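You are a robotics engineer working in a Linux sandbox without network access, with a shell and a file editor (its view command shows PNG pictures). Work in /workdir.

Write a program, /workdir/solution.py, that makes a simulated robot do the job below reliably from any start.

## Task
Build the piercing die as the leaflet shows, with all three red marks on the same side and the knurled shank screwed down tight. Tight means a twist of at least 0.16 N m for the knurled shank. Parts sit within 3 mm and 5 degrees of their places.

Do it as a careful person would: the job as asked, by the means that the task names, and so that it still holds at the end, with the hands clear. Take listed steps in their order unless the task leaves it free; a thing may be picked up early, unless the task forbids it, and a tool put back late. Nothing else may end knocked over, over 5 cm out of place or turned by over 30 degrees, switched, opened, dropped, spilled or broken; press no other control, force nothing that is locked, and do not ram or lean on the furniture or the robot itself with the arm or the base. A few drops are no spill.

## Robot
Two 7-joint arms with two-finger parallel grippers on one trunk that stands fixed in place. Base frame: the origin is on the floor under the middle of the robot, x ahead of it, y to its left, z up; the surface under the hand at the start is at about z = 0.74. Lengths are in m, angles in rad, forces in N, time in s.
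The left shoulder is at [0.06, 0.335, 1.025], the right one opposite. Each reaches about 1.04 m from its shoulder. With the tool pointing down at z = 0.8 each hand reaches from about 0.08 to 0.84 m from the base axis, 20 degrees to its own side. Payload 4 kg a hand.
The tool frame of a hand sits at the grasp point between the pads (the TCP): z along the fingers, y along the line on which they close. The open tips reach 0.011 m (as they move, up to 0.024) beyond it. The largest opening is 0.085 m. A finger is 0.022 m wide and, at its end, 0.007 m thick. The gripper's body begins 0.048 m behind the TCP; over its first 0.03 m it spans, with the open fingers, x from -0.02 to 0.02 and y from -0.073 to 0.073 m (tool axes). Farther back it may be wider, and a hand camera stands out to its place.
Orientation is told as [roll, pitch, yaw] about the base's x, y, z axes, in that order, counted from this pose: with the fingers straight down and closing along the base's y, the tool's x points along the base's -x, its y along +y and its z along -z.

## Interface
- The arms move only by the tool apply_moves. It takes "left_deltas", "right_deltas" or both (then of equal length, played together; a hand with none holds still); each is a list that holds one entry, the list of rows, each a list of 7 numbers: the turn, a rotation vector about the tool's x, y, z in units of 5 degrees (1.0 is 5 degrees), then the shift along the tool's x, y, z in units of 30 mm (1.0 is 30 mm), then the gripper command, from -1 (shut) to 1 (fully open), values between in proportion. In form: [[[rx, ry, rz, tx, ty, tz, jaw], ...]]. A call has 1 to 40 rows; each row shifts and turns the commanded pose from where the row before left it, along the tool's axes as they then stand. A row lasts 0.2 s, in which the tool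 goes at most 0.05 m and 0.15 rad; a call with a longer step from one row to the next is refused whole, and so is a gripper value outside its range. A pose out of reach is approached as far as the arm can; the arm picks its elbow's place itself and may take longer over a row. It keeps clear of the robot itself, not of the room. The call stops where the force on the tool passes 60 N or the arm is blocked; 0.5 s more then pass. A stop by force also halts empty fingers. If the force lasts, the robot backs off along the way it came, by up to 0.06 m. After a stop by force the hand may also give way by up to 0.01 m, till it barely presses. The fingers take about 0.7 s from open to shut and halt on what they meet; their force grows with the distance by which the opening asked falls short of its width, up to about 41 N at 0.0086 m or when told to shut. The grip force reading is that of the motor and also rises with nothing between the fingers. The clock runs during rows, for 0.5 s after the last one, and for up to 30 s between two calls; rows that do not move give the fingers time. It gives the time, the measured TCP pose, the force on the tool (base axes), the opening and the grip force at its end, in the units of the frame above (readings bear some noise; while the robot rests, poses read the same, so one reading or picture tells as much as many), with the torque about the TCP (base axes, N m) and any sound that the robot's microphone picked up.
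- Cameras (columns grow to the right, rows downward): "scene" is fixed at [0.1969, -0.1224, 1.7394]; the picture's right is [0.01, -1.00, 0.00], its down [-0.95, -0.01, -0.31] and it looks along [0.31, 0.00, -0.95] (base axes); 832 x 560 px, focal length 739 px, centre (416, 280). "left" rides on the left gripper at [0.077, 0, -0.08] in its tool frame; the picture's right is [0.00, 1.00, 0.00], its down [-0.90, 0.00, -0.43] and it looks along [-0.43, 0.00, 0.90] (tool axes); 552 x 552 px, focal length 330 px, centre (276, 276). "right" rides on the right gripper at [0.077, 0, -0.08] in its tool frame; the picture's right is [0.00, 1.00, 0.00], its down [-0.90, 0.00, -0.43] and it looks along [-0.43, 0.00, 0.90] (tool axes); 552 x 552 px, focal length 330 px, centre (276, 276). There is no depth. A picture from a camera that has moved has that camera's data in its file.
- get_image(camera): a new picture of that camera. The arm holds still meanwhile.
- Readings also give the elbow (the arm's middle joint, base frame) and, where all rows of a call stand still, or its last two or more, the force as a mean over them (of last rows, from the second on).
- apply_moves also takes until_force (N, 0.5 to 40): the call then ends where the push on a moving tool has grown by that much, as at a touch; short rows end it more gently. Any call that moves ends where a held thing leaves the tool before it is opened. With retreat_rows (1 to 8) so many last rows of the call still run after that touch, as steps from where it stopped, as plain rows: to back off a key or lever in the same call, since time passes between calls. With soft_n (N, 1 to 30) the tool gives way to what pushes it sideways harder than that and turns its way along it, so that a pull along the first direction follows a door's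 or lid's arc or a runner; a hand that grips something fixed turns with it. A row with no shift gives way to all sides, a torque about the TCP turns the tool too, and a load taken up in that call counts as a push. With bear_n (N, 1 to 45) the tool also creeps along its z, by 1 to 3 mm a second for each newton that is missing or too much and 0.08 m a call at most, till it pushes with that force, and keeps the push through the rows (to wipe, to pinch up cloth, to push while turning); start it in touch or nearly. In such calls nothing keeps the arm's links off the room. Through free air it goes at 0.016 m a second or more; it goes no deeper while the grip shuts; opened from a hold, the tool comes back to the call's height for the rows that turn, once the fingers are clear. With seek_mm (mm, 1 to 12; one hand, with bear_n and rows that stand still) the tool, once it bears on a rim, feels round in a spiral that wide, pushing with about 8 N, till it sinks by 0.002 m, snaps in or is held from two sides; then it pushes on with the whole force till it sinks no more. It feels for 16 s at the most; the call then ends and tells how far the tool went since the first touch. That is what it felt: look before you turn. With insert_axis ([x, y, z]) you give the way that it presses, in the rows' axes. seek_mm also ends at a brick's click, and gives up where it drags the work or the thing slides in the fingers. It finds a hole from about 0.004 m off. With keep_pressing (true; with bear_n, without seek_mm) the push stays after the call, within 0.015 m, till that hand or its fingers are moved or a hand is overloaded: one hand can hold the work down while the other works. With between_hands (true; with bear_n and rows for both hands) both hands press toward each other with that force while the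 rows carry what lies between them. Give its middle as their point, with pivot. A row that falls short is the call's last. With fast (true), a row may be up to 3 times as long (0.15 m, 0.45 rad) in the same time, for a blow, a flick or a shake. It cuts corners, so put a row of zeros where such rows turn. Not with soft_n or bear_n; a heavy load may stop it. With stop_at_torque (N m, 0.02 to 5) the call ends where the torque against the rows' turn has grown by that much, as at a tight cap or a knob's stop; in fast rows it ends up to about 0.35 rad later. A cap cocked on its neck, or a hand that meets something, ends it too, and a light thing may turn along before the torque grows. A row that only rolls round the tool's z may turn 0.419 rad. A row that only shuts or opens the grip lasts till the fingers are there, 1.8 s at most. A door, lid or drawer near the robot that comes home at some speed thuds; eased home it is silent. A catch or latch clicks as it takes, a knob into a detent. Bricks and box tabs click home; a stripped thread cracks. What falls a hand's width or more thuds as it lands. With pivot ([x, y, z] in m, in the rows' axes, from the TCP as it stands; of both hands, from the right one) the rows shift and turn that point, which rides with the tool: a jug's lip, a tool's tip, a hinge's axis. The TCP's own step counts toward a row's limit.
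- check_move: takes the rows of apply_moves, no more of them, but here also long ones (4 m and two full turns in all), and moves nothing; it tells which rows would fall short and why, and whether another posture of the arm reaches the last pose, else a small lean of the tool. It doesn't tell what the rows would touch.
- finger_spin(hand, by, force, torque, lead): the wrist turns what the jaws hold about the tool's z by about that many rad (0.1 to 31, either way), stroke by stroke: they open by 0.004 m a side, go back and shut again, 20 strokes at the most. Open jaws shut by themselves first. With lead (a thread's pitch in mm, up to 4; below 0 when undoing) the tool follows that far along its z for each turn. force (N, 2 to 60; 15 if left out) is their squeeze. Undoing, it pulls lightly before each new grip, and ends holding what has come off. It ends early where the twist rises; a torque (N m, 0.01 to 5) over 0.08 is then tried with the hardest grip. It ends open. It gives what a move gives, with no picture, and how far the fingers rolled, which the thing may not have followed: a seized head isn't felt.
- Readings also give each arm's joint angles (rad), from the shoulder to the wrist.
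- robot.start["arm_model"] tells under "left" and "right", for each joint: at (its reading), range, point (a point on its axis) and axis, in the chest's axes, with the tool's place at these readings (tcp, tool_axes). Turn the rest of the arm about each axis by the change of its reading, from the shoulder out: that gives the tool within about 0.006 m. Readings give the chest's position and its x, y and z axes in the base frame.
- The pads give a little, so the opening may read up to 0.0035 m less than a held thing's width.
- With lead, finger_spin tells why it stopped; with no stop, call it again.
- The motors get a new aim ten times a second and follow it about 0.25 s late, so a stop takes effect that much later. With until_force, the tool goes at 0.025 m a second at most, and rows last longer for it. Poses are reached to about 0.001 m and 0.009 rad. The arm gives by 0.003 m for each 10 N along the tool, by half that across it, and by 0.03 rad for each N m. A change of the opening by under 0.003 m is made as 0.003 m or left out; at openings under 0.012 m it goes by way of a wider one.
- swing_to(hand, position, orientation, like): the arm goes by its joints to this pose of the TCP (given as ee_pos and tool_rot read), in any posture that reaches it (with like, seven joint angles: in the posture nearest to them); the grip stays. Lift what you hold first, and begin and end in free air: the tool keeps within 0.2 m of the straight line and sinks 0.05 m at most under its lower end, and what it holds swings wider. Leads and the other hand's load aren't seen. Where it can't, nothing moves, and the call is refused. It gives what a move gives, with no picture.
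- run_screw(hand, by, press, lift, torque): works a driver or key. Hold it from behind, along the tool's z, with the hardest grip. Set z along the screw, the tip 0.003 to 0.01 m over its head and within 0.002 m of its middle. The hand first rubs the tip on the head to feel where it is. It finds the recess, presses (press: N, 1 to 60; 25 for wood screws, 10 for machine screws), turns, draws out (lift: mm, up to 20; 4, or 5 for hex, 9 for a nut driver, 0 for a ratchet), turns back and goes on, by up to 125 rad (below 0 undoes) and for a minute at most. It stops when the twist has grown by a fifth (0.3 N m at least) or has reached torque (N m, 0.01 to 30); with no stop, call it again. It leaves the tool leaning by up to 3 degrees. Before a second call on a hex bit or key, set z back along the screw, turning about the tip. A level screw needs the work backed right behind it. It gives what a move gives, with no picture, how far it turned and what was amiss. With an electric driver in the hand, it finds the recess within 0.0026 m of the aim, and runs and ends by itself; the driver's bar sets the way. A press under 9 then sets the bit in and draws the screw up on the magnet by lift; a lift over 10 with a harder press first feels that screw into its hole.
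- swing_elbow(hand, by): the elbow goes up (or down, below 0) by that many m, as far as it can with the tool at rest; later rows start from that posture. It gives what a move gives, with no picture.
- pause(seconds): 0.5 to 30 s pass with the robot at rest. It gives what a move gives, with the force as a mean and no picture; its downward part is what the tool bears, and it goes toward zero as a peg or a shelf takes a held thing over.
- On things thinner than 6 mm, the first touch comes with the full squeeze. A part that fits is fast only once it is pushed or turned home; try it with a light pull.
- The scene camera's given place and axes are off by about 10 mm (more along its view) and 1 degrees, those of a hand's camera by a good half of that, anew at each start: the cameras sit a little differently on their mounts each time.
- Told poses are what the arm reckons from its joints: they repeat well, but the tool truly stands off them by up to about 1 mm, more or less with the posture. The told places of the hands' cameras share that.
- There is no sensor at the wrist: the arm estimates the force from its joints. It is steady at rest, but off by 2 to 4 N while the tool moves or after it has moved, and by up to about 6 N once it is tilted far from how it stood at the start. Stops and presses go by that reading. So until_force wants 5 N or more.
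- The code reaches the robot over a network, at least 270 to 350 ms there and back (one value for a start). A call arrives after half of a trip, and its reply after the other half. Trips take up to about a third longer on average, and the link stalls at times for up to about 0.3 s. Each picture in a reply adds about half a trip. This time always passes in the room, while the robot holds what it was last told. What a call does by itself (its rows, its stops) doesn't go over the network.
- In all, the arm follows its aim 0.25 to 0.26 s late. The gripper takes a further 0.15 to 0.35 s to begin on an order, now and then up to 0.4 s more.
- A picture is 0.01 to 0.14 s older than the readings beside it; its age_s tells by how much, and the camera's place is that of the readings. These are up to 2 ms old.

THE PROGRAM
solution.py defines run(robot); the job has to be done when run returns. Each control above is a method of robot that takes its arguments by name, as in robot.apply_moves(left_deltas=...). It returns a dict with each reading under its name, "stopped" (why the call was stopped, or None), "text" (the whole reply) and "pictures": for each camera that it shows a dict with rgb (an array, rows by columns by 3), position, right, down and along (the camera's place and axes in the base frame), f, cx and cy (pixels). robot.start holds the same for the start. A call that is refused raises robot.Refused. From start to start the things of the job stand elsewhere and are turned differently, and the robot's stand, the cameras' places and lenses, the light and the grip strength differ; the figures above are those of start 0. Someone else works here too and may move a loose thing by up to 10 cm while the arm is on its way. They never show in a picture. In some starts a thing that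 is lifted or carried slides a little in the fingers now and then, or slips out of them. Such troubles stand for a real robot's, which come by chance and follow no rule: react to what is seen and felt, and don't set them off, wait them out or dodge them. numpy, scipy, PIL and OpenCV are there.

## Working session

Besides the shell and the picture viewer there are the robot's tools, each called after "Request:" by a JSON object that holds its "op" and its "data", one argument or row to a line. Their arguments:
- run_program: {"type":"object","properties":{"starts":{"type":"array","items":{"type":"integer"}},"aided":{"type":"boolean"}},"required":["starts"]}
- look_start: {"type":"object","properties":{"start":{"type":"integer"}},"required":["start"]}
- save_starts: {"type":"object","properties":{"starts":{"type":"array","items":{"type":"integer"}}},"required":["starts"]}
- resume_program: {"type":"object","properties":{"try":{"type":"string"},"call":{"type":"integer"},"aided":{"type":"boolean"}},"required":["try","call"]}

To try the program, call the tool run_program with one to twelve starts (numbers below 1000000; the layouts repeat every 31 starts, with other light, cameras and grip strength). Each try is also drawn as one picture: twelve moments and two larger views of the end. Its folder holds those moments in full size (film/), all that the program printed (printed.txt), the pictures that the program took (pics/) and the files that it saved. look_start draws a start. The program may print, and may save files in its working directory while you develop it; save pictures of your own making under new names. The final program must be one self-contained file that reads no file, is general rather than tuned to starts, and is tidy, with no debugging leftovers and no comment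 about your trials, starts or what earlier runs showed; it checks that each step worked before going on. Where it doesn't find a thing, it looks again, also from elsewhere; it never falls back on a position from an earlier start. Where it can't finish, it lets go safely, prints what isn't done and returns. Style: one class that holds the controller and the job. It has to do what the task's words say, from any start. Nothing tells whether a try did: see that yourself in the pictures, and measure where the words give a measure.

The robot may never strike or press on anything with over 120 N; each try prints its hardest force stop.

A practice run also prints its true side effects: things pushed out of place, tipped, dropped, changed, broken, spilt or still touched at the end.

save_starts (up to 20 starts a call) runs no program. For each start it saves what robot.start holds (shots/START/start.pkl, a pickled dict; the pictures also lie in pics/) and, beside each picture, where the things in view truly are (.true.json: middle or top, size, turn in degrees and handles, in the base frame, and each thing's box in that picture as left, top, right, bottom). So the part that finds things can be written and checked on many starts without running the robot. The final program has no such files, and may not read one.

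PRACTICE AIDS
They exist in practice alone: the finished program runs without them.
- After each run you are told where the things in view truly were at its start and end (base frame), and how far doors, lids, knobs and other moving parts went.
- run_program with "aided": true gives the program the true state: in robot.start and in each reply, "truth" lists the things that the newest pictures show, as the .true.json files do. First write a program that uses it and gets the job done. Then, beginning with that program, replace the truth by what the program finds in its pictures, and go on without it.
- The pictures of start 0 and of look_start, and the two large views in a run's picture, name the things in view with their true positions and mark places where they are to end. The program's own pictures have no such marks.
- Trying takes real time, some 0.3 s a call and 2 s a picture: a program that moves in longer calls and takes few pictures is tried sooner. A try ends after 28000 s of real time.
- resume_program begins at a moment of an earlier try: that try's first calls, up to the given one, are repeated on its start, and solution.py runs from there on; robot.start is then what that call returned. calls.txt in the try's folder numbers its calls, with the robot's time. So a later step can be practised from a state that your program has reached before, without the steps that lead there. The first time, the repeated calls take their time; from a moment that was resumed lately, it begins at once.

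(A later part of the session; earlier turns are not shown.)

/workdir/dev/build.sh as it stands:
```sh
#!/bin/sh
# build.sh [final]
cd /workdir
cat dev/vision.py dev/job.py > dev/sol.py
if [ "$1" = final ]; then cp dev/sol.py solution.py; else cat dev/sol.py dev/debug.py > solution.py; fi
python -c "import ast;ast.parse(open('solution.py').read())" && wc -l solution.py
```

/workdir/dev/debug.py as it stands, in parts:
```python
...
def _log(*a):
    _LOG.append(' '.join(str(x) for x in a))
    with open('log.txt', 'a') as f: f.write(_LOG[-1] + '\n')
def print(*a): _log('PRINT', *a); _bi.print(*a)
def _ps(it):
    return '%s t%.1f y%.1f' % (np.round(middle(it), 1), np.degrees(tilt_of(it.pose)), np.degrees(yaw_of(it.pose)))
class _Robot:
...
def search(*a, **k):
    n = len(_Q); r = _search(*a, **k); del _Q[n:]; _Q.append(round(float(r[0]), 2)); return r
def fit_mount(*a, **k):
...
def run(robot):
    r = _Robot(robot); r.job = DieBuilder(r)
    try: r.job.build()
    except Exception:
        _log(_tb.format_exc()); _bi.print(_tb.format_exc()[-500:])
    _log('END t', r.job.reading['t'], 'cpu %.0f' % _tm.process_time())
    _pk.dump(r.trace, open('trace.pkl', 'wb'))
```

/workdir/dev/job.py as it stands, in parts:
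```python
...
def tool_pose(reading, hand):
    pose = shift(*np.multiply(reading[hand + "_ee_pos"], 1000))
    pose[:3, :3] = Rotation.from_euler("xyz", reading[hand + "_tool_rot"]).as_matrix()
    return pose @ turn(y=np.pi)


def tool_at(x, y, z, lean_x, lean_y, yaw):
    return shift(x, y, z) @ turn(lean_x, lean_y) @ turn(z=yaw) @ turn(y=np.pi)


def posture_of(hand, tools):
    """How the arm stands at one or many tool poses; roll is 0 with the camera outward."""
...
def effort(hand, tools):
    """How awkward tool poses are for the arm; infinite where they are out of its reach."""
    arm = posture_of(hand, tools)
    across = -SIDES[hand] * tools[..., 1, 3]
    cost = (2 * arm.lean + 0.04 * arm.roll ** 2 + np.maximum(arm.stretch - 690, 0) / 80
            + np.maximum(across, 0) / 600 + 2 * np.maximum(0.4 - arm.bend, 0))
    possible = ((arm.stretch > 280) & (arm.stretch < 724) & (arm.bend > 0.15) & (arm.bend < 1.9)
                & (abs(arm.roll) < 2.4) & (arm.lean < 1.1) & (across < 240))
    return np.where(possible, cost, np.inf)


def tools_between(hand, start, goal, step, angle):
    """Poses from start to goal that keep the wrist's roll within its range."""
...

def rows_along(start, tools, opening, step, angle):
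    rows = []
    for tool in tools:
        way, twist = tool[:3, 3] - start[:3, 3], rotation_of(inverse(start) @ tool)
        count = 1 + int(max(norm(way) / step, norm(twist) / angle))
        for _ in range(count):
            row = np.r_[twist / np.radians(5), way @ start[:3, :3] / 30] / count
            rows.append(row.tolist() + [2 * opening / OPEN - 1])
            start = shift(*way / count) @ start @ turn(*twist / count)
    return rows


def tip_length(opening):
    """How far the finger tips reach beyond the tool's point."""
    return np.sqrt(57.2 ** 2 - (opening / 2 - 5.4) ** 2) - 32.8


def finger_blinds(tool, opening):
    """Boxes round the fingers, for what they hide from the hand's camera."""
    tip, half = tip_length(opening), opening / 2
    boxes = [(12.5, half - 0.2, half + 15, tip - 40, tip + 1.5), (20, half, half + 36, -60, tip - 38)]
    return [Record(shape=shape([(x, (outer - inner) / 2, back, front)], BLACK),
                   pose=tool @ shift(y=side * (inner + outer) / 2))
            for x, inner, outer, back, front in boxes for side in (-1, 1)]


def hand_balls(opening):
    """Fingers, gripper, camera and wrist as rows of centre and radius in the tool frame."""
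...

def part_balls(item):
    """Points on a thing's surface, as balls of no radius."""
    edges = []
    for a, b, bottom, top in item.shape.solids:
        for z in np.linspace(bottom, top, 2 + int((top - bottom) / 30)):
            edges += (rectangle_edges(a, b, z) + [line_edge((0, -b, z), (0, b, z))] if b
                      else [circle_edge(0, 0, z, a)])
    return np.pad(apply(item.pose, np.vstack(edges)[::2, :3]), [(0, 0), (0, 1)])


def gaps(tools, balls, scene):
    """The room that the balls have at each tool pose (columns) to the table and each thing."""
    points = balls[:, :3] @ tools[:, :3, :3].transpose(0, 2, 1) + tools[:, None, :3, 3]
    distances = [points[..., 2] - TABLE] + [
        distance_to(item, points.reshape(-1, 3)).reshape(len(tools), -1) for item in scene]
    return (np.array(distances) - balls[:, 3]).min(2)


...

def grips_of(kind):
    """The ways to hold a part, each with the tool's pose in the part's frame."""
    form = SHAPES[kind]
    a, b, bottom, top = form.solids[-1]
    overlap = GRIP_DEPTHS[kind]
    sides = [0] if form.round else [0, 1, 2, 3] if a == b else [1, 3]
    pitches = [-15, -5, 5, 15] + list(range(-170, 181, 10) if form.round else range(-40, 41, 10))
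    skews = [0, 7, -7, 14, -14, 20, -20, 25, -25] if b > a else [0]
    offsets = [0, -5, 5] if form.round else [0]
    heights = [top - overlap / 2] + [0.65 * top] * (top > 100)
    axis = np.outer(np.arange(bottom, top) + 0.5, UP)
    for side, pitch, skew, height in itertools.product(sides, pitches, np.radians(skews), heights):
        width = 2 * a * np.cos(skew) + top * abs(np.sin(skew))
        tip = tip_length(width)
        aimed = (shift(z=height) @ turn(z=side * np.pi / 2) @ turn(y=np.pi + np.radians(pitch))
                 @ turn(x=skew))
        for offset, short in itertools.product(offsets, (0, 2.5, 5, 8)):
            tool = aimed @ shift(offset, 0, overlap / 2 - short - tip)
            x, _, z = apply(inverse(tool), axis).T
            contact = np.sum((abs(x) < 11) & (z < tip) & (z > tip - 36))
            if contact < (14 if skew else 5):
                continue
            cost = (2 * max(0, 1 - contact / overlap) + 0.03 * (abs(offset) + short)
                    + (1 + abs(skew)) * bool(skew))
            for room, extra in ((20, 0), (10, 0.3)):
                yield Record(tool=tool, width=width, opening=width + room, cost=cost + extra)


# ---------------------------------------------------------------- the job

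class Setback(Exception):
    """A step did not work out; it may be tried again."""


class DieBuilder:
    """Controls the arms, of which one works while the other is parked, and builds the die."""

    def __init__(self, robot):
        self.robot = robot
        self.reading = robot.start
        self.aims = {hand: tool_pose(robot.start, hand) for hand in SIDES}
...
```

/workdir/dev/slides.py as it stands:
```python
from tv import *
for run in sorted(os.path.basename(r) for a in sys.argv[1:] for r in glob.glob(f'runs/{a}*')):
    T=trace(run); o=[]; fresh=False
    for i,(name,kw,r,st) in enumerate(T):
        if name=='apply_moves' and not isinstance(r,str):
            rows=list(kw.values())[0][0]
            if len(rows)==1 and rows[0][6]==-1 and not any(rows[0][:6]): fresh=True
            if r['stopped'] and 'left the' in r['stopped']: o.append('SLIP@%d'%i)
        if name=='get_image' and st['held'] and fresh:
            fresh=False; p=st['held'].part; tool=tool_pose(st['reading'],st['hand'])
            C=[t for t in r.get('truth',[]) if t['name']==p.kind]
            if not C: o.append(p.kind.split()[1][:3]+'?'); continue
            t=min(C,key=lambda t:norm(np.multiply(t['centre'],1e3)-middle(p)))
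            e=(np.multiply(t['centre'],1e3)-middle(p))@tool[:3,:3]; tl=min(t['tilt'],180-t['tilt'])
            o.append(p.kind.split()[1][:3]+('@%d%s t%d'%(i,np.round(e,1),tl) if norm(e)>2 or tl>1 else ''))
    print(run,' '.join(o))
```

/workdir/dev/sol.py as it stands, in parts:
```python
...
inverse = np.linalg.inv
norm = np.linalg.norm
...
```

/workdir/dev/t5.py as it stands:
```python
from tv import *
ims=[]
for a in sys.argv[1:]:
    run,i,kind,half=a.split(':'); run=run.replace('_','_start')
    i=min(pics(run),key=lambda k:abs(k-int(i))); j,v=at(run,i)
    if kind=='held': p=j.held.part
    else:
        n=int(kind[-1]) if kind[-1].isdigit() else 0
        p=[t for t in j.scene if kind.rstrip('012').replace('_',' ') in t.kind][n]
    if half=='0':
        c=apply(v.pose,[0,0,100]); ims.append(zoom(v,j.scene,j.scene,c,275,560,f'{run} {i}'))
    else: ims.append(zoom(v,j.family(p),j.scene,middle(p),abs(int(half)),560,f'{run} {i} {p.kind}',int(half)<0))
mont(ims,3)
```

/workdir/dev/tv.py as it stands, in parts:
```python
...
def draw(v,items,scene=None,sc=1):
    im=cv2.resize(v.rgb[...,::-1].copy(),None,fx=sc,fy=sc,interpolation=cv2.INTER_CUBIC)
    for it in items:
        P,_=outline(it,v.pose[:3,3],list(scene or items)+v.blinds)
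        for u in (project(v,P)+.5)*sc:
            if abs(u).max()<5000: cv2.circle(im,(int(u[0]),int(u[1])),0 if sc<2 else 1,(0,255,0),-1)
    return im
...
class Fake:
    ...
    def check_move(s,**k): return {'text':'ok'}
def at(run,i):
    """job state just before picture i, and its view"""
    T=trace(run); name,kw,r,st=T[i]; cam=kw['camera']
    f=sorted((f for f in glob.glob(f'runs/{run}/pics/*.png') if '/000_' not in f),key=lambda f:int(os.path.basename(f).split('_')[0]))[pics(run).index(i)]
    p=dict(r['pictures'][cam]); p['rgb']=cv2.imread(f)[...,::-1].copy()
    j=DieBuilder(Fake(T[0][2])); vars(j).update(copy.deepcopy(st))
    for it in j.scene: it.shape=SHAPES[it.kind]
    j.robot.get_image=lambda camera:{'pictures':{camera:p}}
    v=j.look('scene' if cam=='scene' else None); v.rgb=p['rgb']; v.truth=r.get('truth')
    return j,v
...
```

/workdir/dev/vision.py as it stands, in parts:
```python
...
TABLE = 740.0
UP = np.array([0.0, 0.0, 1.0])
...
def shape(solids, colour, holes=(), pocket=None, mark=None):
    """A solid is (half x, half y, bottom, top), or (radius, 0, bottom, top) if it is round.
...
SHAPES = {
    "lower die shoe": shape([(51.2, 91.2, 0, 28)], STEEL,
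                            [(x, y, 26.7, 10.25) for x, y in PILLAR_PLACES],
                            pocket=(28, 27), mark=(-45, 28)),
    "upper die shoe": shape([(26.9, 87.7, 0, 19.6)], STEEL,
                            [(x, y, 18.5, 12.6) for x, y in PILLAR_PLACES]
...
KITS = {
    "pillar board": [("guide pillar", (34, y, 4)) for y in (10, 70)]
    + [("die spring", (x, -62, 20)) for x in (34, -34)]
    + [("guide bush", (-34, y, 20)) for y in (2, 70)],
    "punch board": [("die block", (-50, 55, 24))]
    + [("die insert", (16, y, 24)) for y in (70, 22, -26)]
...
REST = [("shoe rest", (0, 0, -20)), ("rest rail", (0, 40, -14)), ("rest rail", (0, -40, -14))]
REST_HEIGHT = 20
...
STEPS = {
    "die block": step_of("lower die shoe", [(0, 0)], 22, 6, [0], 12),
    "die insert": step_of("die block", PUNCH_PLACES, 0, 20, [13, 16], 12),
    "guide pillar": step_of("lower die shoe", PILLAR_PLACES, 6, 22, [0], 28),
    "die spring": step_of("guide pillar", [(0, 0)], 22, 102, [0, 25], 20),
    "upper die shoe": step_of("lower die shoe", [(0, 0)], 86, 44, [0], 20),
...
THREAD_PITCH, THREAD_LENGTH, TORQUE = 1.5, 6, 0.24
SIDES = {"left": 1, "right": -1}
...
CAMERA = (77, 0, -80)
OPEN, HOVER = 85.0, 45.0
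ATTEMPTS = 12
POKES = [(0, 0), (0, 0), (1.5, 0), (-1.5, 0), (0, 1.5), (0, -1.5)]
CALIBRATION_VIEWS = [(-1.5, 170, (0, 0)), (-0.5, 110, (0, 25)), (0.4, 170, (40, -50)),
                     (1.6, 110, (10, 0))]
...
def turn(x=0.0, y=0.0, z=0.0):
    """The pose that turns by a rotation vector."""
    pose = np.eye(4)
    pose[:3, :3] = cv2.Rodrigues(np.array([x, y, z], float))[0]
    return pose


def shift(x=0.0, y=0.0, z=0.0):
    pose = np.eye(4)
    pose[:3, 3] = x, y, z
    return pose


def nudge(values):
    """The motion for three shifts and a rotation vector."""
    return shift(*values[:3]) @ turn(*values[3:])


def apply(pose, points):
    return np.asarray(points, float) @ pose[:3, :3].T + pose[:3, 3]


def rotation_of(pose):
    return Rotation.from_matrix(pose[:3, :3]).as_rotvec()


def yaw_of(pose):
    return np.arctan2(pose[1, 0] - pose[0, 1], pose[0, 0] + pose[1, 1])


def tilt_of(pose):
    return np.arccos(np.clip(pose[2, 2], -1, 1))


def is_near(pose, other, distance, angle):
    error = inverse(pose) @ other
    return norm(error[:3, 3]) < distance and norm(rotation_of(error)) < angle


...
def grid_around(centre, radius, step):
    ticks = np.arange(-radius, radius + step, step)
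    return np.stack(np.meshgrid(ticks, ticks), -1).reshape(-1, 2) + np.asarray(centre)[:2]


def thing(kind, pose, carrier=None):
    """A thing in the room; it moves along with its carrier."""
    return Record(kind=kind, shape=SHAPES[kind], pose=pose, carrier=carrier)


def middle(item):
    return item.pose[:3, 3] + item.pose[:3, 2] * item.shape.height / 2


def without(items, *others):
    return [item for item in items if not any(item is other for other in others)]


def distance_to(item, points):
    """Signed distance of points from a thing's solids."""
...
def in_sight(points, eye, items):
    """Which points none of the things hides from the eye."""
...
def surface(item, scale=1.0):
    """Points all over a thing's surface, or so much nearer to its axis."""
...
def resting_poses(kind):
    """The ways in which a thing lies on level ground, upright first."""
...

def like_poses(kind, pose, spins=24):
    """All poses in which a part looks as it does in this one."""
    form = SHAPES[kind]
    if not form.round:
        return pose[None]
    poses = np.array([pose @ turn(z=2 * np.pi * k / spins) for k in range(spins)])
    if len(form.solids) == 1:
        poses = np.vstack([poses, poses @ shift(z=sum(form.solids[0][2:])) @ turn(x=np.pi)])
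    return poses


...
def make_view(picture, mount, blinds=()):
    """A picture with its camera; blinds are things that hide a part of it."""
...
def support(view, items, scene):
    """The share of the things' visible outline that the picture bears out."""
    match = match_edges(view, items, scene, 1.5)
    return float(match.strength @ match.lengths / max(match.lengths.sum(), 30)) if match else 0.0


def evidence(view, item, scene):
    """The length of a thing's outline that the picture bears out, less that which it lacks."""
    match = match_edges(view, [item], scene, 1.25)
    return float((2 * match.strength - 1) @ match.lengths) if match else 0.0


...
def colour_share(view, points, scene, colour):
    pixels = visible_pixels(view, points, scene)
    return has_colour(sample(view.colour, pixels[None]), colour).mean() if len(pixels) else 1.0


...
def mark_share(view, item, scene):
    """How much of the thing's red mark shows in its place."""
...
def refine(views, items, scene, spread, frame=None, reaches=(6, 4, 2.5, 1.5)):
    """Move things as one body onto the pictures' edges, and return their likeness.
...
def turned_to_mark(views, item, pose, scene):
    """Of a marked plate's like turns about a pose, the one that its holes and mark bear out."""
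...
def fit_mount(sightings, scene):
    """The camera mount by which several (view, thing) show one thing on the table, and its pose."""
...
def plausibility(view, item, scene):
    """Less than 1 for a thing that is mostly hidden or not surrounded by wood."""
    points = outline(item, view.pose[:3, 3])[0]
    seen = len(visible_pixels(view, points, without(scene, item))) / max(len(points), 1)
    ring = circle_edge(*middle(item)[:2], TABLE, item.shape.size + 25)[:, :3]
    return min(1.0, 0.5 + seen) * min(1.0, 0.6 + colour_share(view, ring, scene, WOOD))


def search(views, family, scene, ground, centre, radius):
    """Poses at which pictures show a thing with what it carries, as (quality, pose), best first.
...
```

```bash
cd /workdir && python - <<'E'
s=open('dev/vision.py').read()
s=s.replace('''    """A thing in the room; it moves along with its carrier."""
    return Record(kind=kind, shape=SHAPES[kind], pose=pose, carrier=carrier)''','''    """A thing in the room; it moves along with its carrier.

    While it is doubted it has to be looked for, first at its likely poses.
    """
    return Record(kind=kind, shape=SHAPES[kind], pose=pose, carrier=carrier, doubted=False, likely=[])''')
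open('dev/vision.py','w').write(s)
s=open('dev/job_v1.py').read()
head=s[:s.index('def rows_along')]
head=head.replace('np.maximum(arm.stretch - 690, 0) / 80','np.maximum(arm.stretch - 675, 0) / 80').replace('arm.stretch < 724','arm.stretch < 720')
mid=s[s.index('def tip_length'):s.index('def part_balls')].replace('half - 0.2, half + 15','half - 1.2, half + 15')
gaps=s[s.index('def gaps'):s.index('def like_poses')]
open('dev/job.py','w').write(head+'''def rows_along(hand, start, tools, opening, step=None):
    """Rows through tool poses: one for each, or short ones that slow down on a stretched arm."""
    rows = []
    for tool in tools:
        way, twist = tool[:3, 3] - start[:3, 3], rotation_of(inverse(start) @ tool)
        ease = np.clip((770 - posture_of(hand, tool).stretch) / 140, 0.35, 1)
        count = 1 + int(max(norm(way) / min(step, 30 * ease), norm(twist) / 0.145 / ease)) if step else 1
        for _ in range(count):
            row = np.r_[twist / np.radians(5), way @ start[:3, :3] / 30] / count
            rows.append(row.tolist() + [2 * opening / OPEN - 1])
            start = shift(*way / count) @ start @ turn(*twist / count)
    return rows


'''+mid+gaps+'''def grips_of(kind):
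    """The ways to hold a part, each with the tool's pose in the part's frame."""
    form, overlap = SHAPES[kind], STEPS[kind].overlap
    a, b, bottom, top = form.solids[-1]
    sides = [0] if form.round else [0, 1, 2, 3] if a == b else [1, 3]
    pitches = [-15, -5, 5, 15] + list(range(-170, 181, 10) if form.round else range(-40, 41, 10))
    skews = [0, 7, -7, 14, -14, 20, -20, 25, -25] if b > a else [0]
    offsets = [0, -4, 4, -8, 8] if form.round else [0]
    heights = [top - overlap / 2] + [0.6 * top] * (top > 100)
    axis = np.outer(np.arange(bottom, top) + 0.5, UP)
    for side, pitch, skew, height in itertools.product(sides, pitches, np.radians(skews), heights):
        width = 2 * a * np.cos(skew) + top * abs(np.sin(skew))
        tip = tip_length(width)
        aimed = (shift(z=height) @ turn(z=side * np.pi / 2) @ turn(y=np.pi + np.radians(pitch))
                 @ turn(x=skew))
        for offset, short in itertools.product(offsets, (0, 2.5, 5, 8)):
            tool = aimed @ shift(offset, 0, overlap / 2 - short - tip)
            x, _, z = apply(inverse(tool), axis).T
            contact = np.sum((abs(x) < 11) & (z < tip) & (z > tip - 36))
            if contact < (14 if skew else 5):
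                continue
            cost = (2 * max(0, 1 - contact / min(overlap, len(axis))) + 0.04 * (abs(offset) + short)
                    + (1 + abs(skew)) * bool(skew) + 0.3 * (height != heights[0]))
            for room, extra in ((20, 0), (10, 0.3)):
                yield Record(tool=tool, width=width, opening=width + room, cost=cost + extra)


def seat_pose(seat):
    return seat.carrier.pose @ seat.at


def is_in(part, seat):
    """Whether a part is somewhere on its guided way down into a seat."""
    for pose in inverse(seat_pose(seat)) @ like_poses(part.kind, part.pose, 1):
        angle = tilt_of(pose) if part.shape.round else norm(rotation_of(pose))
        if norm(pose[:2, 3]) < 3 and -3 < pose[2, 3] < max(seat.depth - 3, 2) and angle < 0.08:
            return True
    return False


# ---------------------------------------------------------------- the job

class Failure(Exception):
    """The job cannot be finished."""


class Setback(Failure):
    """A step did not work out; it may be tried again."""


class DieBuilder:
    """Controls the arms, of which one works while the other is parked, and builds the die."""

    def __init__(self, robot):
        self.robot = robot
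        self.reading = robot.start
        self.aims = {hand: tool_pose(robot.start, hand) for hand in SIDES}
        self.mounts = {camera: np.eye(4) for camera in (*SIDES, "scene")}
        self.hand = "right"
        self.opening = OPEN
        self.held = None
        self.base = thing("lower die shoe", np.eye(4))
        self.scene = [self.base]
        self.built = [self.base]
        self.bad_picks = []
        self.chance = np.random.default_rng(0)

    # ------------------------------------------------------------ moving

    @property
    def tool(self):
        return tool_pose(self.reading, self.hand)

    @property
    def aim(self):
        return self.aims[self.hand]

    @property
    def width(self):
        return 1000 * self.reading[self.hand + "_width"]

    def move(self, tools, step=30.0, **guard):
        """Go through tool poses on straight lines; False if something stopped the hand."""
        rows = rows_along(self.hand, self.aim, tools, self.opening, step)
        for first in range(0, len(rows), 40):
            deltas = {self.hand + "_deltas": [rows[first:first + 40]]}
            self.reading = self.robot.apply_moves(**deltas, **guard)
            if self.reading["stopped"]:
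                break
        error = inverse(tools[-1]) @ self.tool
        if self.reading["stopped"] or norm(error[:3, 3]) > (8 if guard else 3):
            self.aims[self.hand] = self.tool
        else:
            gain = 0 if guard else 0.35
            self.aims[self.hand] = tools[-1] @ nudge(gain * np.r_[error[:3, 3], rotation_of(error)])
        if self.held:
            self.check_grip()
        return not self.reading["stopped"]

    def check_grip(self):
        part = self.held.part
        part.pose = self.tool @ self.held.pose
        if self.width > 2 * part.shape.solids[-1][0] - 4:
            return
        self.held = None
        part.pose[2, 3] += TABLE + 40 - middle(part)[2]
        for item in without(self.scene, *self.built):
            item.doubted |= item.kind in STEPS and norm(middle(item) - middle(part)) < 100
        raise Setback(f"the {part.kind} slipped out of the fingers")

    def rise(self, height, step=15.0, **guard):
        return self.move([shift(z=height) @ self.aim], step, **guard)

    def set_fingers(self, opening):
        self.opening = float(min(opening, OPEN))
        row = [0.0] * 6 + [2 * self.opening / OPEN - 1]
        self.reading = self.robot.apply_moves(**{self.hand + "_deltas": [[row]]})

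    def obstacles(self):
        return without(self.scene, self.held and self.held.part)

    def lifts_to_clear(self, tools, opening):
        """How far each pose must be raised for the hand and its load to be in free air."""
        balls = np.vstack([hand_balls(opening), hand_balls(self.width)])
        if self.held:
            load = surface(thing(self.held.part.kind, self.held.pose))
            balls = np.vstack([balls, np.pad(load, [(0, 0), (0, 1)])])
        lifts, low = np.zeros(len(tools)), np.ones(len(tools), bool)
        while low.any():
            room = gaps(tools[low] + np.multiply.outer(lifts[low], shift(z=1) - np.eye(4)),
                        balls, self.obstacles())
            room[0] -= 25 if self.held else 50
            missing = 20 - room.min(0)
            lifts[low] += np.where(missing > 0, missing + 2, 0)
            low[low] = missing > 0
        return lifts

    def travel(self, goal, opening=OPEN):
        """Go to a tool pose over everything that stands on the table."""
        opening = self.opening if self.held else opening
        tools = tools_between(self.hand, self.aim, goal, 28, 0.13)
        heights = tools[:, 2, 3] + self.lifts_to_clear(tools, opening)
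        heights = np.max([np.pad(heights, 1, "edge")[k:k + len(tools)] for k in range(3)], axis=0)
        tools[:, 2, 3] = np.minimum(np.maximum.accumulate(heights),
                                    np.maximum.accumulate(heights[::-1])[::-1])
        if opening != self.opening and tools[0, 2, 3] > self.aim[2, 3] + 10:
            self.move(tools[:1])
        self.opening = opening
        if not self.move([*tools, goal]):
            raise Setback("the arm was stopped on its way")
        for _ in range(2):
            if is_near(self.tool, goal, 2.5, 0.03):
                return
            self.move([goal], step=10)
        if not is_near(self.tool, goal, 4, 0.05):
            raise Setback("the arm did not reach its pose")

    def in_reach(self, hand, goals):
        """Ask the robot whether an arm can go through these poses once the other is parked."""
        ends = [self.aims[hand], *goals]
        tools = np.vstack([tools_between(hand, *leg, 150, 0.6)[1:] for leg in zip(ends, goals)])
        rows = rows_along(hand, ends[0], tools, OPEN)
        answer = self.robot.check_move(**{hand + "_deltas": [rows[:40]]})["text"]
        return "short" not in answer or (hand != self.hand and "other arm" in answer)

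    def park(self):
        self.travel(tool_at(400, 450 * SIDES[self.hand], 1030, 0, 0, np.pi))

    def use(self, hand):
        if hand != self.hand:
            self.park()
            self.hand = hand

    def unfold(self):
        """Bring both arms into the elbow-up posture at their parking places."""
        for self.hand, side in SIDES.items():
            with suppress(self.robot.Refused):
                self.reading = self.robot.swing_to(
                    hand=self.hand, position=[0.4, 0.45 * side, 1.03], orientation=[0, 0, np.pi],
                    like=[0.3 * side, 0.15, 0, 1.85, 0, 1.15, 0.3])
                self.aims[self.hand] = self.tool
            self.park()

    # ------------------------------------------------------------ seeing

    def look(self, camera=None):
        blinds = [] if camera else finger_blinds(self.tool, self.width)
        camera = camera or self.hand
        picture = self.robot.get_image(camera=camera)["pictures"][camera]
        return make_view(picture, self.mounts[camera], blinds)

    def look_at(self, point, roll=0.0, distance=120.0, aside=(0, 0), hand=None):
        """Point a hand at a place from the given distance and take a picture."""
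        options = []
        for side, lean, twist in itertools.product([hand] if hand else SIDES, np.arange(0, 1, 0.07),
                                                   (0, np.copysign(1.2, roll))):
            bearing = posture_of(side, tool_at(*point, 0, 0, 0)).bearing
            tool = tool_at(*point, lean * np.sin(bearing), -lean * np.cos(bearing),
                           bearing + roll + twist + np.pi) @ inverse(shift(*aside, distance))
            tool = shift(z=self.lifts_to_clear(tool[None], OPEN)[0]) @ tool
            screens = [item for item in self.scene if distance_to(item, [point])[0] > 5]
            hidden = not in_sight(np.array([point]), apply(tool, CAMERA), screens)[0]
            cost = effort(side, tool) + 0.4 * (side != self.hand) + 0.6 * abs(twist) + 2 * hidden
            options.append((cost, side, tool))
        cost, side, tool = min(options, key=lambda option: option[0])
        if np.isinf(cost):
            raise Setback("no hand can look at the place")
        self.use(side)
        self.travel(tool)
        return self.look()

    def survey(self, near):
        """Pictures of the table from near a place outward, each with the area to search in it."""
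        places = [np.array([x, y, TABLE]) for x in (400, 680) for y in (-500, -250, 0, 250, 500)]
        places = [np.r_[near[:2], TABLE]] + sorted(places, key=lambda place: norm(place - near))
        for place, roll in [*itertools.product(places[:1], (0, 2, -2)),
                            *((place, roll) for roll in (0, 1.5) for place in places[1:])]:
            with suppress(Setback):
                yield self.look_at(place, roll, 200), place, 220

    def family(self, item):
        """A thing and all that it carries."""
        return [item] + [member for other in self.scene if other.carrier is item
                         for member in self.family(other)]

    def put(self, item, pose):
        motion = pose @ inverse(item.pose)
        for member in self.family(item):
            member.pose = motion @ member.pose

    def hits(self, views, item, centre, radius):
        """Poses at which the pictures show a thing near a place, with their quality."""
        def ground(grid):
            levels, bare = [], np.ones(len(grid), bool)
            for plate in others:
                if item.kind in STEPS and not plate.shape.round and tilt_of(plate.pose) < 0.05:
                    over = distance_to(plate, np.c_[grid, np.full(len(grid), middle(plate)[2])]) < 0
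                    levels.append((plate.pose[2, 3] + round(plate.shape.height), grid[over]))
                    bare &= ~over
            if item.kind == "upper die shoe":
                levels.append((TABLE + REST_HEIGHT, grid))
            return [level for level in levels + [(TABLE, grid[bare])] if len(level[1])]

        others = without(self.scene, *self.family(item))
        return search(views, self.family(item), others, ground, centre, radius)

    def spot(self, views, item, centre, radius, least=0.75):
        """Search pictures for a thing, and move it to where it shows."""
        for quality, pose in self.hits(views, item, centre, radius)[:1]:
            if quality > least:
                if item.shape.mark:
                    pose = turned_to_mark(views, item, pose, without(self.scene, *self.family(item)))
                self.put(item, pose)
                return True
        return False

    def track(self, views, item, least=0.72):
        """Correct the pose of a thing that should be about where it was; False if it is not."""
        before = item.pose
        spin = 0 if item.shape.round and abs(before[2, 2]) > 0.999 else 0.04
        quality = refine(views, [item], self.scene, (3, 3, 0, 0, 0, spin))
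        if quality <= least:
            item.pose = before
            quality = refine(views, [item], self.scene, (5, 5, 0, 0, 0, spin),
                             reaches=(12, 8, 5, 2.5, 1.5)) - 0.08
        after, item.pose = item.pose, before
        if quality > least:
            self.put(item, after)
        return quality > least

    def study(self, item, radius):
        """Find and measure a thing near its supposed place; the two pictures, or None."""
        centre, supposed = middle(item), item.pose
        distance = 50 + 0.8 * max(item.shape.size, radius)
        with suppress(Setback):
            views = [self.look_at(centre, roll, distance) for roll in (-0.7, 0.7)]
            for pose in [supposed] + item.likely:
                self.put(item, pose)
                if (item.carrier or pose is not supposed) and self.track(views, item, 0.85):
                    return views
            self.put(item, supposed)
            item.carrier = None
            if self.spot(views, item, centre, radius):
                return views
        return None

    def locate(self, item):
        """Find a thing, looking from ever more places; returns the pictures that show it."""
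        near, tried = middle(item), []
        if views := self.study(item, 120):
            return views
        for view, centre, radius in self.survey(near):
            for quality, pose in self.hits([view], item, centre, radius)[:4]:
                if quality > 0.65 and not any(is_near(pose, other, 25, 4) for other in tried):
                    tried.append(pose)
                    self.put(item, pose)
                    if views := self.study(item, 50):
                        return views
        raise Failure(f"the {item.kind} is nowhere to be seen")

    def clear_doubts(self):
        views = []
        for item in self.scene:
            if item.doubted and not any(self.track([view], item, 0.85) for view in views):
                views = self.locate(item)
            item.doubted = False

    def calibrate(self, hand):
        """Find how the hand's camera sits, from pictures of the lower shoe and its mark."""
        sightings = []
        for roll, distance, aside in CALIBRATION_VIEWS:
            with suppress(Setback):
                view = self.look_at(middle(self.base), roll * SIDES[hand], distance, aside, hand)
                if self.spot([view], self.base, middle(self.base), 120, 0.68):
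                    sightings.append((view, thing(self.base.kind, self.base.pose)))
        if len(sightings) < 3 or max(mark_share(*sighting, []) for sighting in sightings) < 0.5:
            return False
        fit = fit_mount(sightings, without(self.scene, self.base))
        if fit.misfit > 1.2:
            return False
        self.mounts[hand], self.base.pose = fit.mount, fit.pose
        return True

    def take_stock(self):
        """Find the kit and calibrate both hand cameras."""
        centre = np.array([560, 0, TABLE])
        loose = [thing(kind, shift(*centre[:2])) for kind in (
            "pillar board", "upper die shoe", "punch board", "knurled shank")]
        self.scene += loose + [thing(kind, board.pose @ shift(*at), board) for board in loose
                               for kind, at in KITS.get(board.kind, ())]
        missing = [self.base] + loose
        for view, *area in itertools.chain([(self.look("scene"), centre, 640)], self.survey(centre)):
            missing = [item for item in missing if not self.spot([view], item, *area, 0.7)]
            if not missing:
                break
        else:
            raise Failure(f"the {missing[0].kind} is nowhere to be seen")
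        for hand in ("right", "left"):
            views = self.survey(middle(self.base))
            while not self.calibrate(hand):
                if not any(self.spot([view], self.base, *area, 0.7) for view, *area in views):
                    raise Failure("the lower die shoe is nowhere to be seen")
        for item in loose:
            self.locate(item)
            if item.kind == "upper die shoe" and abs(item.pose[2, 3] - TABLE - REST_HEIGHT) < 3:
                self.scene += [thing(kind, item.pose @ shift(*at)) for kind, at in REST]

    # ------------------------------------------------------------ handling

    def plan(self, part, goal, hover):
        """The best hand and grip to take a part and lower it to a pose, or None."""
        grips = list(grips_of(part.kind))
        in_part = np.array([grip.tool for grip in grips])[:, None]
        ends = [like_poses(part.kind, pose) @ in_part for pose in (part.pose, goal)]
        nearby = [[item for item in without(self.scene, part)
                   if distance_to(item, [pose[:3, 3]])[0] < 260] for pose in (part.pose, goal)]
        lifts = shift(z=HOVER), shift(z=hover)
        options = []
        for hand in SIDES:
            efforts = [np.maximum(effort(hand, tools), effort(hand, lift @ tools))
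                       for tools, lift in zip(ends, lifts)]
            for bad in self.bad_picks:
                efforts[0] += 2.0 * (norm((ends[0] - bad)[..., :3, :3], axis=(-1, -2)) < 0.5)
            for grip, *per_end in zip(grips, *efforts, *ends):
                cost = grip.cost + 0.1 * (hand != self.hand)
                options.append((cost + per_end[0].min() + per_end[1].min(), cost, hand, grip, per_end))
        best = Record(cost=np.inf)
        for bound, cost, hand, grip, per_end in sorted(options, key=lambda option: option[0]):
            if bound >= best.cost:
                break
            if gaps(grip.tool[None], hand_balls(grip.width + 3), [thing(part.kind, np.eye(4))])[1] < 0.5:
                continue
            chosen = []
            for costs, tools, opening, things in zip(per_end[:2], per_end[2:],
                                                     (grip.opening, grip.width + 8), nearby):
                extra, tool = roomiest(tools, costs, best.cost - cost, (grip.width, opening), things)
                cost += extra
                chosen.append(tool)
            pick, place = chosen
            if cost < best.cost and self.in_reach(hand, [lifts[0] @ pick, pick, lifts[1] @ place, place]):
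                best = Record(cost=cost, hand=hand, grip=grip, pick=pick, place=place)
        return best if best.cost < np.inf else None

    def take(self, part, plan):
        """Grip a part as planned, after a last look at it."""
        self.bad_picks.append(plan.pick)
        self.use(plan.hand)
        self.travel(shift(z=HOVER) @ plan.pick, plan.grip.opening)
        planned, part.doubted = part.pose, True
        if not self.track([self.look()], part):
            self.bad_picks.pop()
            if part.carrier:
                part.carrier.doubted = True
            raise Setback(f"the {part.kind} is not where it was")
        pick = part.pose @ inverse(planned) @ plan.pick
        if not self.move([shift(z=25) @ pick, pick], step=5, until_force=10):
            self.rise(HOVER)
            raise Setback(f"the fingers met something at the {part.kind}")
        self.set_fingers(0)
        if not 2 * part.shape.solids[-1][0] - 4 < self.width < plan.grip.width + 3:
            self.set_fingers(plan.grip.opening)
            raise Setback(f"the fingers missed the {part.kind}")
        error = inverse(self.tool) @ pick
        pose = nudge([error[0, 3], 0, error[2, 3], 0, rotation_of(error)[1], 0])
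        self.held = Record(part=part, pose=pose @ inverse(plan.grip.tool))
        part.carrier = None
        part.likely.append(part.pose)
        self.rise(25, step=8)

    def let_go(self):
        self.held = None
        self.set_fingers(self.width + 8)
        self.rise(HOVER)

    def set_down(self, tool):
        """Lower the held part onto the table at a tool pose, and let go."""
        self.travel(shift(z=20) @ tool)
        self.move([shift(z=-2) @ tool], step=3, until_force=6)
        self.let_go()

    def free_place(self, part):
        """A place on the table with room round it and in easy reach."""
        grid = grid_around((480, 0), 440, 20)
        grid = np.c_[grid, np.full(len(grid), TABLE)][abs(grid[:, 0] - 480) < 150]
        room = np.min([distance_to(item, grid) for item in without(self.scene, part)], axis=0)
        cost = (4 * np.maximum(part.shape.size + 70 - room, 0) + 0.5 * norm(grid - middle(part), axis=1)
                + 0.4 * norm(grid[:, :2] - (480, 0), axis=1) + 30 * self.chance.random(len(grid)))
        return grid[cost.argmin()]

    def lay_aside(self):
        """Put the held part down as it is."""
        part = self.held.part
        foot = np.r_[middle(part)[:2], surface(part)[:, 2].min()]
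        self.set_down(shift(*self.free_place(part) - foot) @ self.tool)

    def turn_over(self, part):
        """Lay a part that no grip brings to its seat in a free place, as upright as can be."""
        place = self.free_place(part)
        for pose, yaw in itertools.product(resting_poses(part.kind), (3.1, 2.2, -2.2, 1.3, -1.3, 0)):
            goal = shift(*place) @ turn(z=yaw) @ pose
            if abs(pose[2, 2]) > 0.999 and (yaw or part.shape.solids[0][0] < 5):
                continue
            if plan := self.plan(part, goal, 20):
                self.take(part, plan)
                self.set_down(plan.place)
                self.bad_picks.clear()
                return
        part.doubted = True
        raise Setback(f"the fingers have no room at the {part.kind}")

    def measure_held(self, view):
        """Correct the pose of the part in the fingers if it has clearly slid or swung."""
        part, expected = self.held.part, self.held.part.pose
        frame = self.tool @ shift(z=tip_length(self.width) - STEPS[part.kind].overlap / 2)
        refine([view], [part], self.scene, (0.3, 0.3, 0.3, 0.002, 0.004, 0.002), frame, (2, 1.5))
        if support(view, [part], self.scene) < 0.9:
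            still = evidence(view, part, self.scene)
            fits = [(still + 0.3 * abs(still) + 30, expected)]
            for sag, swing in itertools.product((-3, 0, 3, 6, 10), (0, -0.1, 0.1, -0.25, 0.25, -0.5, 0.5)):
                part.pose = shift(z=-sag) @ frame @ turn(y=swing) @ inverse(frame) @ expected
                refine([view], [part], self.scene, (0.5, 0.3, 2, 0.01, 0.06, 0.005), frame)
                fits.append((evidence(view, part, self.scene), part.pose))
            expected = max(fits, key=lambda fit: fit[0])[1]
        part.pose, self.held.pose = expected, inverse(self.tool) @ expected

    def tool_for(self, goal):
        """The nearest tool pose that brings the held part to the goal."""
        part = self.held.part
        if part.shape.round:
            goal = min(like_poses(part.kind, goal, 1), key=lambda pose: tilt_of(inverse(pose) @ part.pose))
            goal = goal @ turn(z=yaw_of(inverse(goal) @ part.pose))
        return goal @ inverse(self.held.pose)

    # ------------------------------------------------------------ assembling

    def sight_die(self, view, carrier):
        """Correct the poses of the die and of its part that takes the next one."""
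        if self.track([view], self.base) and carrier is self.base:
            return True
        return self.track([view], carrier, 0.65)

    def line_up(self, seat):
        """Bring the held part squarely over its seat, by pictures that show both."""
        for _ in range(4):
            view = self.look()
            self.measure_held(view)
            if not seat.hidden and not self.sight_die(view, seat.carrier):
                if not self.spot([view], self.base, middle(self.base), 120):
                    self.base.doubted = True
                    raise Setback("the die is not where it was")
            goal = shift(z=seat.depth + 12) @ self.tool_for(seat_pose(seat))
            if is_near(self.tool, goal, 6, 0.05):
                return
            self.travel(goal)
        raise Setback(f"the {self.held.part.kind} cannot be lined up with its seat")

    def insert(self, seat, drop):
        """Lower the held part into its seat, lifting and looking again where it catches."""
        for x, y in POKES:
            self.line_up(seat)
            home = shift(x, y) @ self.tool_for(seat_pose(seat))
            self.move([shift(z=seat.depth + 5) @ home, shift(z=drop - 2) @ home], 4, until_force=8)
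            if (self.tool - home)[2, 3] > drop + 1.5:
                self.move([shift(z=drop - 5) @ home], 3, until_force=20)
            if (self.tool - home)[2, 3] < max(drop + 1.5, seat.depth - 8, 2.5):
                return
            self.move([shift(z=seat.depth + 12) @ home], step=8)
        raise Setback(f"the {self.held.part.kind} does not go into its seat")

    def draw_closer(self):
        """Slide the lower shoe by the seated block if the arm could not screw in the shank there."""
        ways = np.array([shift(*way) for way in grid_around((0, 0), 35, 7) if norm(way) <= 35])
        spin = ways @ tool_at(*apply(self.base.pose, UP * 165), 0, 0, 0)
        stretch = np.min([posture_of(hand, spin).stretch for hand in SIDES], axis=0)
        body = np.pad(surface(self.base), [(0, 0), (0, 1)])
        free = gaps(ways, body, without(self.obstacles(), self.base))[1:].min(0) > 8
        length = norm(ways[:, :2, 3], axis=1)
        best = np.where(free | (length == 0), np.maximum(stretch, 698) + 0.3 * length, np.inf).argmin()
        if length[best]:
            before = self.tool
            self.move([ways[best] @ shift(z=1) @ self.aim], step=3, until_force=30)
            self.put(self.base, shift(*(self.tool - before)[:2, 3]) @ self.base.pose)

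    def standing_proud(self, view, part, seat, heights):
        """How far the part stands above its seat, or None if it is not in it."""
        fits, supposed = [], part.pose
        play = 0.3 if part.shape.round else 1.5
        for height in heights:
            part.pose = seat_pose(seat) @ shift(z=height)
            quality = refine([view], [part], self.scene, (play, play, 0.7, 0, 0, 0.02 * play),
                             reaches=(6, 4, 2.5, 1.5)[part.shape.round:])
            if quality > 0.75 and norm((part.pose - seat_pose(seat))[:2, 3]) < 1.5 + play:
                fits.append((quality + 0.06 * (height == 0), part.pose))
                if quality > 0.9 and height == 0:
                    break
        part.pose = max(fits, key=lambda fit: fit[0])[1] if fits else supposed
        return (part.pose - seat_pose(seat))[2, 3] if fits else None

    def press(self, part):
        """Push a part that stands proud down with the finger tips."""
        opening = 23.0 if STEPS[part.kind].on == "guide pillar" else 0.0
        top = middle(part) + UP * (part.shape.height / 2 + tip_length(opening))
        arm = posture_of(self.hand, self.tool)
        self.travel(tool_at(*top + 8 * UP, 0, 0, arm.bearing + arm.roll + np.pi), opening)
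        self.rise(-STEPS[part.kind].depth - 15, step=3, until_force=25)
        self.rise(HOVER)

    def settle(self, part, seat):
        """See that a part is home and the right way round, pressing it down if need be."""
        for _ in range(4):
            view = self.look()
            self.sight_die(view, seat.carrier)
            proud = self.standing_proud(view, part, seat, range(0, seat.depth + 1, 2))
            if proud is None:
                self.look_at(middle(part), self.chance.uniform(-1.5, 1.5), 90, hand=self.hand)
            elif proud > 1.8:
                self.press(part)
            else:
                part.pose = shift(z=-proud) @ part.pose
                if part.shape.mark:
                    part.pose = turned_to_mark([view], part, part.pose, without(self.scene, part))
                return is_in(part, seat)
        return False

    def bring(self, part, seat):
        """Try once to get a part into a seat; False if it only came a step nearer."""
        if is_in(part, seat) and self.settle(part, seat):
            return True
        for drop in seat.drops:
            hover = seat.depth + 12 - drop
            if plan := self.plan(part, shift(z=drop) @ seat_pose(seat), hover):
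                break
        else:
            self.turn_over(part)
            return False
        place = inverse(seat_pose(seat)) @ plan.place
        if seat.hidden and not self.track([self.look_at(middle(self.base), 0, 170, hand=plan.hand)],
                                          self.base):
            self.base.doubted = True
            raise Setback("the die is not where it was")
        self.take(part, plan)
        self.travel(shift(z=hover) @ seat_pose(seat) @ place)
        self.insert(seat, drop)
        if part.kind == "die block":
            self.draw_closer()
        self.let_go()
        if not self.settle(part, seat):
            raise Setback(f"the {part.kind} is not in its seat")
        return True

    def tighten(self, shank, seat):
        """Screw the shank down until it is seen to be home and the twist has risen to the torque."""
        def grip(above=0.0):
            height = shank.shape.height - seat.overlap + tip_length(28) + above
            return tool_at(*apply(shank.pose, UP * height), 0, 0, np.pi)

        self.use(min(SIDES, key=lambda hand: posture_of(hand, grip()).stretch))
        tight = False
        for _ in range(6):
            self.travel(grip(30), 45)
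            view = self.look()
            self.sight_die(view, seat.carrier)
            proud = self.standing_proud(view, shank, seat, range(-THREAD_LENGTH, 0, 2))
            if proud is None:
                raise Setback("the knurled shank is not in its thread")
            if tight and proud < 1.8 - THREAD_LENGTH:
                return
            if not self.move([grip()], step=5, until_force=10):
                raise Setback("the fingers met something at the knurled shank")
            self.reading = self.robot.finger_spin(hand=self.hand, by=31, force=15, torque=TORQUE,
                                                  lead=THREAD_PITCH)
            tight = "torque asked for" in str(self.reading["stopped"])
            self.aims[self.hand] = self.tool
            self.rise(30)
            wound = SIDES[self.hand] * self.reading[self.hand + "_joint angles"][6]
            self.move([self.aim @ turn(z=-wound * share) for share in (0.5, 1)])
        raise Failure("the knurled shank does not come tight")

    def install(self, part, seats):
        """Get a part into the nearest of the free seats, starting over where that fails."""
        self.bad_picks.clear()
        part.likely = [seat_pose(seat) for seat in seats]
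        for _ in range(ATTEMPTS):
            try:
                if self.held:
                    self.lay_aside()
                self.clear_doubts()
                seat = min(seats, key=lambda seat: norm((seat_pose(seat) - part.pose)[:2, 3]))
                if self.bring(part, seat):
                    if part.kind == "knurled shank":
                        self.tighten(part, seat)
                    part.carrier, part.doubted = seat.carrier, False
                    self.built.append(part)
                    return seat
            except Setback as setback:
                print(f"Trying again: {setback}.")
        raise Failure(f"the {part.kind} could not be fitted")

    def build(self):
        self.unfold()
        self.take_stock()
        for kind, step in STEPS.items():
            seats = [Record(carrier=carrier, at=shift(x, y, step.foot),
                            hidden=kind == "upper die shoe", **vars(step))
                     for carrier in self.built if carrier.kind == step.on for x, y in step.places]
            for part in [item for item in self.scene if item.kind == kind]:
                seats = without(seats, self.install(part, seats))

    def run(self):
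        try:
            self.build()
            print("The die is built and the shank is tight.")
        except (Failure, self.robot.Refused) as failure:
            left = [item.kind for item in without(self.scene, *self.built) if item.kind in STEPS]
            print(f"Giving up: {failure}. Not fitted: {', '.join(left or STEPS)}.")
        with suppress(Failure, self.robot.Refused):
            if self.held:
                self.lay_aside()
            self.park()


def run(robot):
    DieBuilder(robot).run()
''')
s=open('dev/job.py').read()
s=s.replace('''def grips_of(kind):''','''def roomiest(tools, costs, limit, openings, scene):
    """Of the tool poses that the hand can come down to, the one of least cost: (cost, pose)."""
    balls = np.vstack([hand_balls(opening) for opening in openings])
    usable = (costs < limit) & (gaps(tools, balls, [])[0] > 0.5)
    if usable.any():
        tools, room = tools[usable], gaps(tools[usable], balls, scene)
        costs = np.where(room.min(0) > 0.5, costs[usable] + 0.06 * np.maximum(6 - room, 0).sum(0), np.inf)
        way_down = np.array([shift(z=height) for height in (15, 30, 50, 75, 100)])
        for index in np.argsort(costs)[:np.sum(costs < limit)]:
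            if gaps(way_down @ tools[index], balls, scene).min() > 0.5:
                return costs[index], tools[index]
    return np.inf, None


def grips_of(kind):''')
open('dev/job.py','w').write(s)
s=open('dev/debug.py').read()
s=s.replace("_Q.append(round(float(r[0]), 2)); return r","_Q.append(round(float(r[0][0]), 2) if r else 0); return r")
s=s.replace("try: r.job.build()","try: r.job.run()").replace("[-500:]","[-200:]")
s=s.replace("def print(*a): _log('PRINT', *a); _bi.print(*a)","def print(*a):\n    _log('PRINT', *a)\n    if 'Trying' not in a[0]: _bi.print(a[0][:150])")
open('dev/debug.py','w').write(s)
s=open('dev/tv.py').read()
s=s.replace("for it in j.scene: it.shape=SHAPES[it.kind]","for it in j.scene: it.shape=SHAPES[it.kind]; vars(it).setdefault('doubted',False); vars(it).setdefault('likely',[])").replace("P,_=outline","P,_,_=outline")
open('dev/tv.py','w').write(s)
E
dev/build.sh; cat > dev/stats.py <<'E'
from tv import *
import collections
G=pickle.load(open('dev/good.pkl','rb')); by=collections.defaultdict(list)
for r,i,k in G: by[r,i].append(k)
C=collections.defaultdict(list); rng=np.random.default_rng(0); t0=time.time()
for (r,i),ks in by.items():
    j,v=at(r,i)
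    for k in ks:
        it=j.scene[k]; held=j.held and j.held.part is it
        if norm(middle(it)-v.pose[:3,3])>330 or plausibility(v,it,j.scene)<.95: continue
        if not held:
            t=min((t for t in v.truth if t['name']==it.kind),key=lambda t:norm(np.multiply(t['centre'],1e3)-middle(it)))
            it.pose=shift(z=round(t['centre'][2]*1e3)-middle(it)[2])@it.pose
        refine([v],[it],j.scene,(1,1,0,0,0,0 if it.shape.round else .02),reaches=(3,2,1.5))
        s=support(v,[it],j.scene); c=colour_share(v,surface(it,.75),without(j.scene,it),it.shape.colour)
        p=it.pose; a=rng.uniform(0,6.3); it.pose=shift(22*np.cos(a),22*np.sin(a))@p
        f=refine([v],[it],j.scene,(5,5,0,0,0,.04),reaches=(12,8,5,2.5,1.5))
        if norm((it.pose-p)[:3,3])<2: f=0
        fc=colour_share(v,surface(it,.75),without(j.scene,it),it.shape.colour)
        it.pose=p
        C[it.kind+' held'*bool(held)].append((s,c,f,fc,r[9:],i))
f=lambda a,q:np.round(np.percentile(a,q),2)
for k,b in sorted(C.items()):
    a=np.array([x[:4] for x in b]); print('%-20s'%k,len(a),'sup',f(a[:,0],[0,3,10,50]),'col',f(a[:,1],[0,3,10,50]),'false',f(a[:,2],[50,90,100]),f(a[:,3],50),[x[4:] for x in sorted(b)[:2]])
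print(time.time()-t0)
E
python dev/stats.py
```

```text
1467 solution.py
die block            158 sup [0.35 0.68 0.77 0.92] col [0.77 0.81 0.84 0.92] false [0.21 0.34 0.44] 0.62 [('6', 140), ('2', 339)]
die block held       10 sup [0.78 0.8  0.85 0.89] col [0.88 0.89 0.9  0.96] false [0.13 0.15 0.23] 0.84 [('5', 48), ('25', 50)]
die insert           341 sup [0.71 0.89 0.93 1.  ] col [0.23 0.39 0.5  1.  ] false [0.1  0.26 1.  ] 0.83 [('5', 350), ('5', 350)]
die insert held      42 sup [0.24 0.7  0.77 0.9 ] col [0.36 0.39 0.42 0.55] false [0.05 0.22 0.45] 1.0 [('4', 72), ('25', 88)]
die spring           131 sup [0.75 0.96 0.97 0.99] col [0.83 0.89 0.95 1.  ] false [0.14 0.32 0.75] 0.4 [('4', 40), ('2', 339)]
die spring held      8 sup [0.85 0.87 0.9  0.94] col [0.99 0.99 1.   1.  ] false [0.15 0.2  0.23] 0.51 [('0', 177), ('5', 193)]
guide bush           139 sup [0.86 0.9  0.93 0.98] col [0.   0.13 0.31 0.5 ] false [0.09 0.19 0.99] 0.19 [('1', 728), ('4', 141)]
guide bush held      5 sup [0.88 0.89 0.89 0.92] col [0.73 0.73 0.75 0.84] false [0.18 0.22 0.25] 0.61 [('0', 250), ('5', 272)]
guide pillar         86 sup [0.39 0.77 0.88 0.95] col [0.07 0.15 0.16 0.31] false [0.21 0.42 0.62] 0.15 [('6', 155), ('25', 245)]
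guide pillar held    12 sup [0.4  0.42 0.46 0.71] col [0.45 0.45 0.46 0.61] false [0.23 0.41 0.5 ] 0.72 [('2', 291), ('0', 136)]
knurled shank        15 sup [0.34 0.56 0.89 0.94] col [0.69 0.7  0.72 0.97] false [0.13 0.29 0.57] 0.55 [('25', 45), ('0', 54)]
lower die shoe       147 sup [0.87 0.9  0.92 0.97] col [0.8  0.84 0.85 0.93] false [0.18 0.43 0.63] 0.82 [('2', 303), ('2', 312)]
piercing punch       171 sup [0.77 0.79 0.85 0.92] col [0.   0.   0.14 1.  ] false [0.06 0.16 0.36] 0.0 [('1', 714), ('5', 332)]
piercing punch held  2 sup [0.68 0.68 0.69 0.72] col [0.64 0.65 0.67 0.79] false [0.11 0.14 0.15] 0.07 [('0', 299), ('5', 337)]
pillar board         61 sup [0.84 0.92 0.93 0.97] col [0.72 0.94 0.96 0.98] false [0.29 0.5  0.65] 0.99 [('25', 245), ('5', 253)]
punch board          53 sup [0.33 0.72 0.74 0.93] col [0.97 0.98 0.98 0.99] false [0.44 0.59 0.73] 0.99 [('4', 160), ('23', 69)]
upper die shoe       77 sup [0.16 0.46 0.89 0.97] col [0.61 0.63 0.66 0.73] false [0.14 0.39 0.53] 0.72 [('2', 329), ('4', 130)]
upper die shoe held  4 sup [0.2  0.22 0.27 0.55] col [0.79 0.8  0.82 0.91] false [0.09 0.27 0.34] 0.83 [('25', 316), ('0', 220)]
51.028520345687866
```

```bash
cd /workdir && python dev/t5.py 008_25:316:held:270 008_0:220:held:270 008_2:291:held:200 008_0:136:held:200 008_4:72:held:100 008_25:45:shank:100 2>&1 | tail -3; python dev/slides.py 008
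```

```text
008_start0 blo ins ins ins pil pil spr spr die bus bus pun
008_start1 blo ins ins ins pil pil spr spr die@771[ 0.5 -0.9 -2. ] t0
008_start2 blo ins ins ins pil pil pil
008_start23 
008_start25 blo ins ins ins pil pil spr spr@294[-0.8 -0.4  1.9] t0 die@316[ 2.4 -0.2 -0. ] t0 bus SLIP@350
008_start4 blo ins ins
008_start5 blo ins ins ins pil pil spr spr die@245[-0.2  0.4 -2. ] t0 bus bus pun
008_start6 blo@94[ 2.7 -1.6 -0.4] t6 SLIP@109
```

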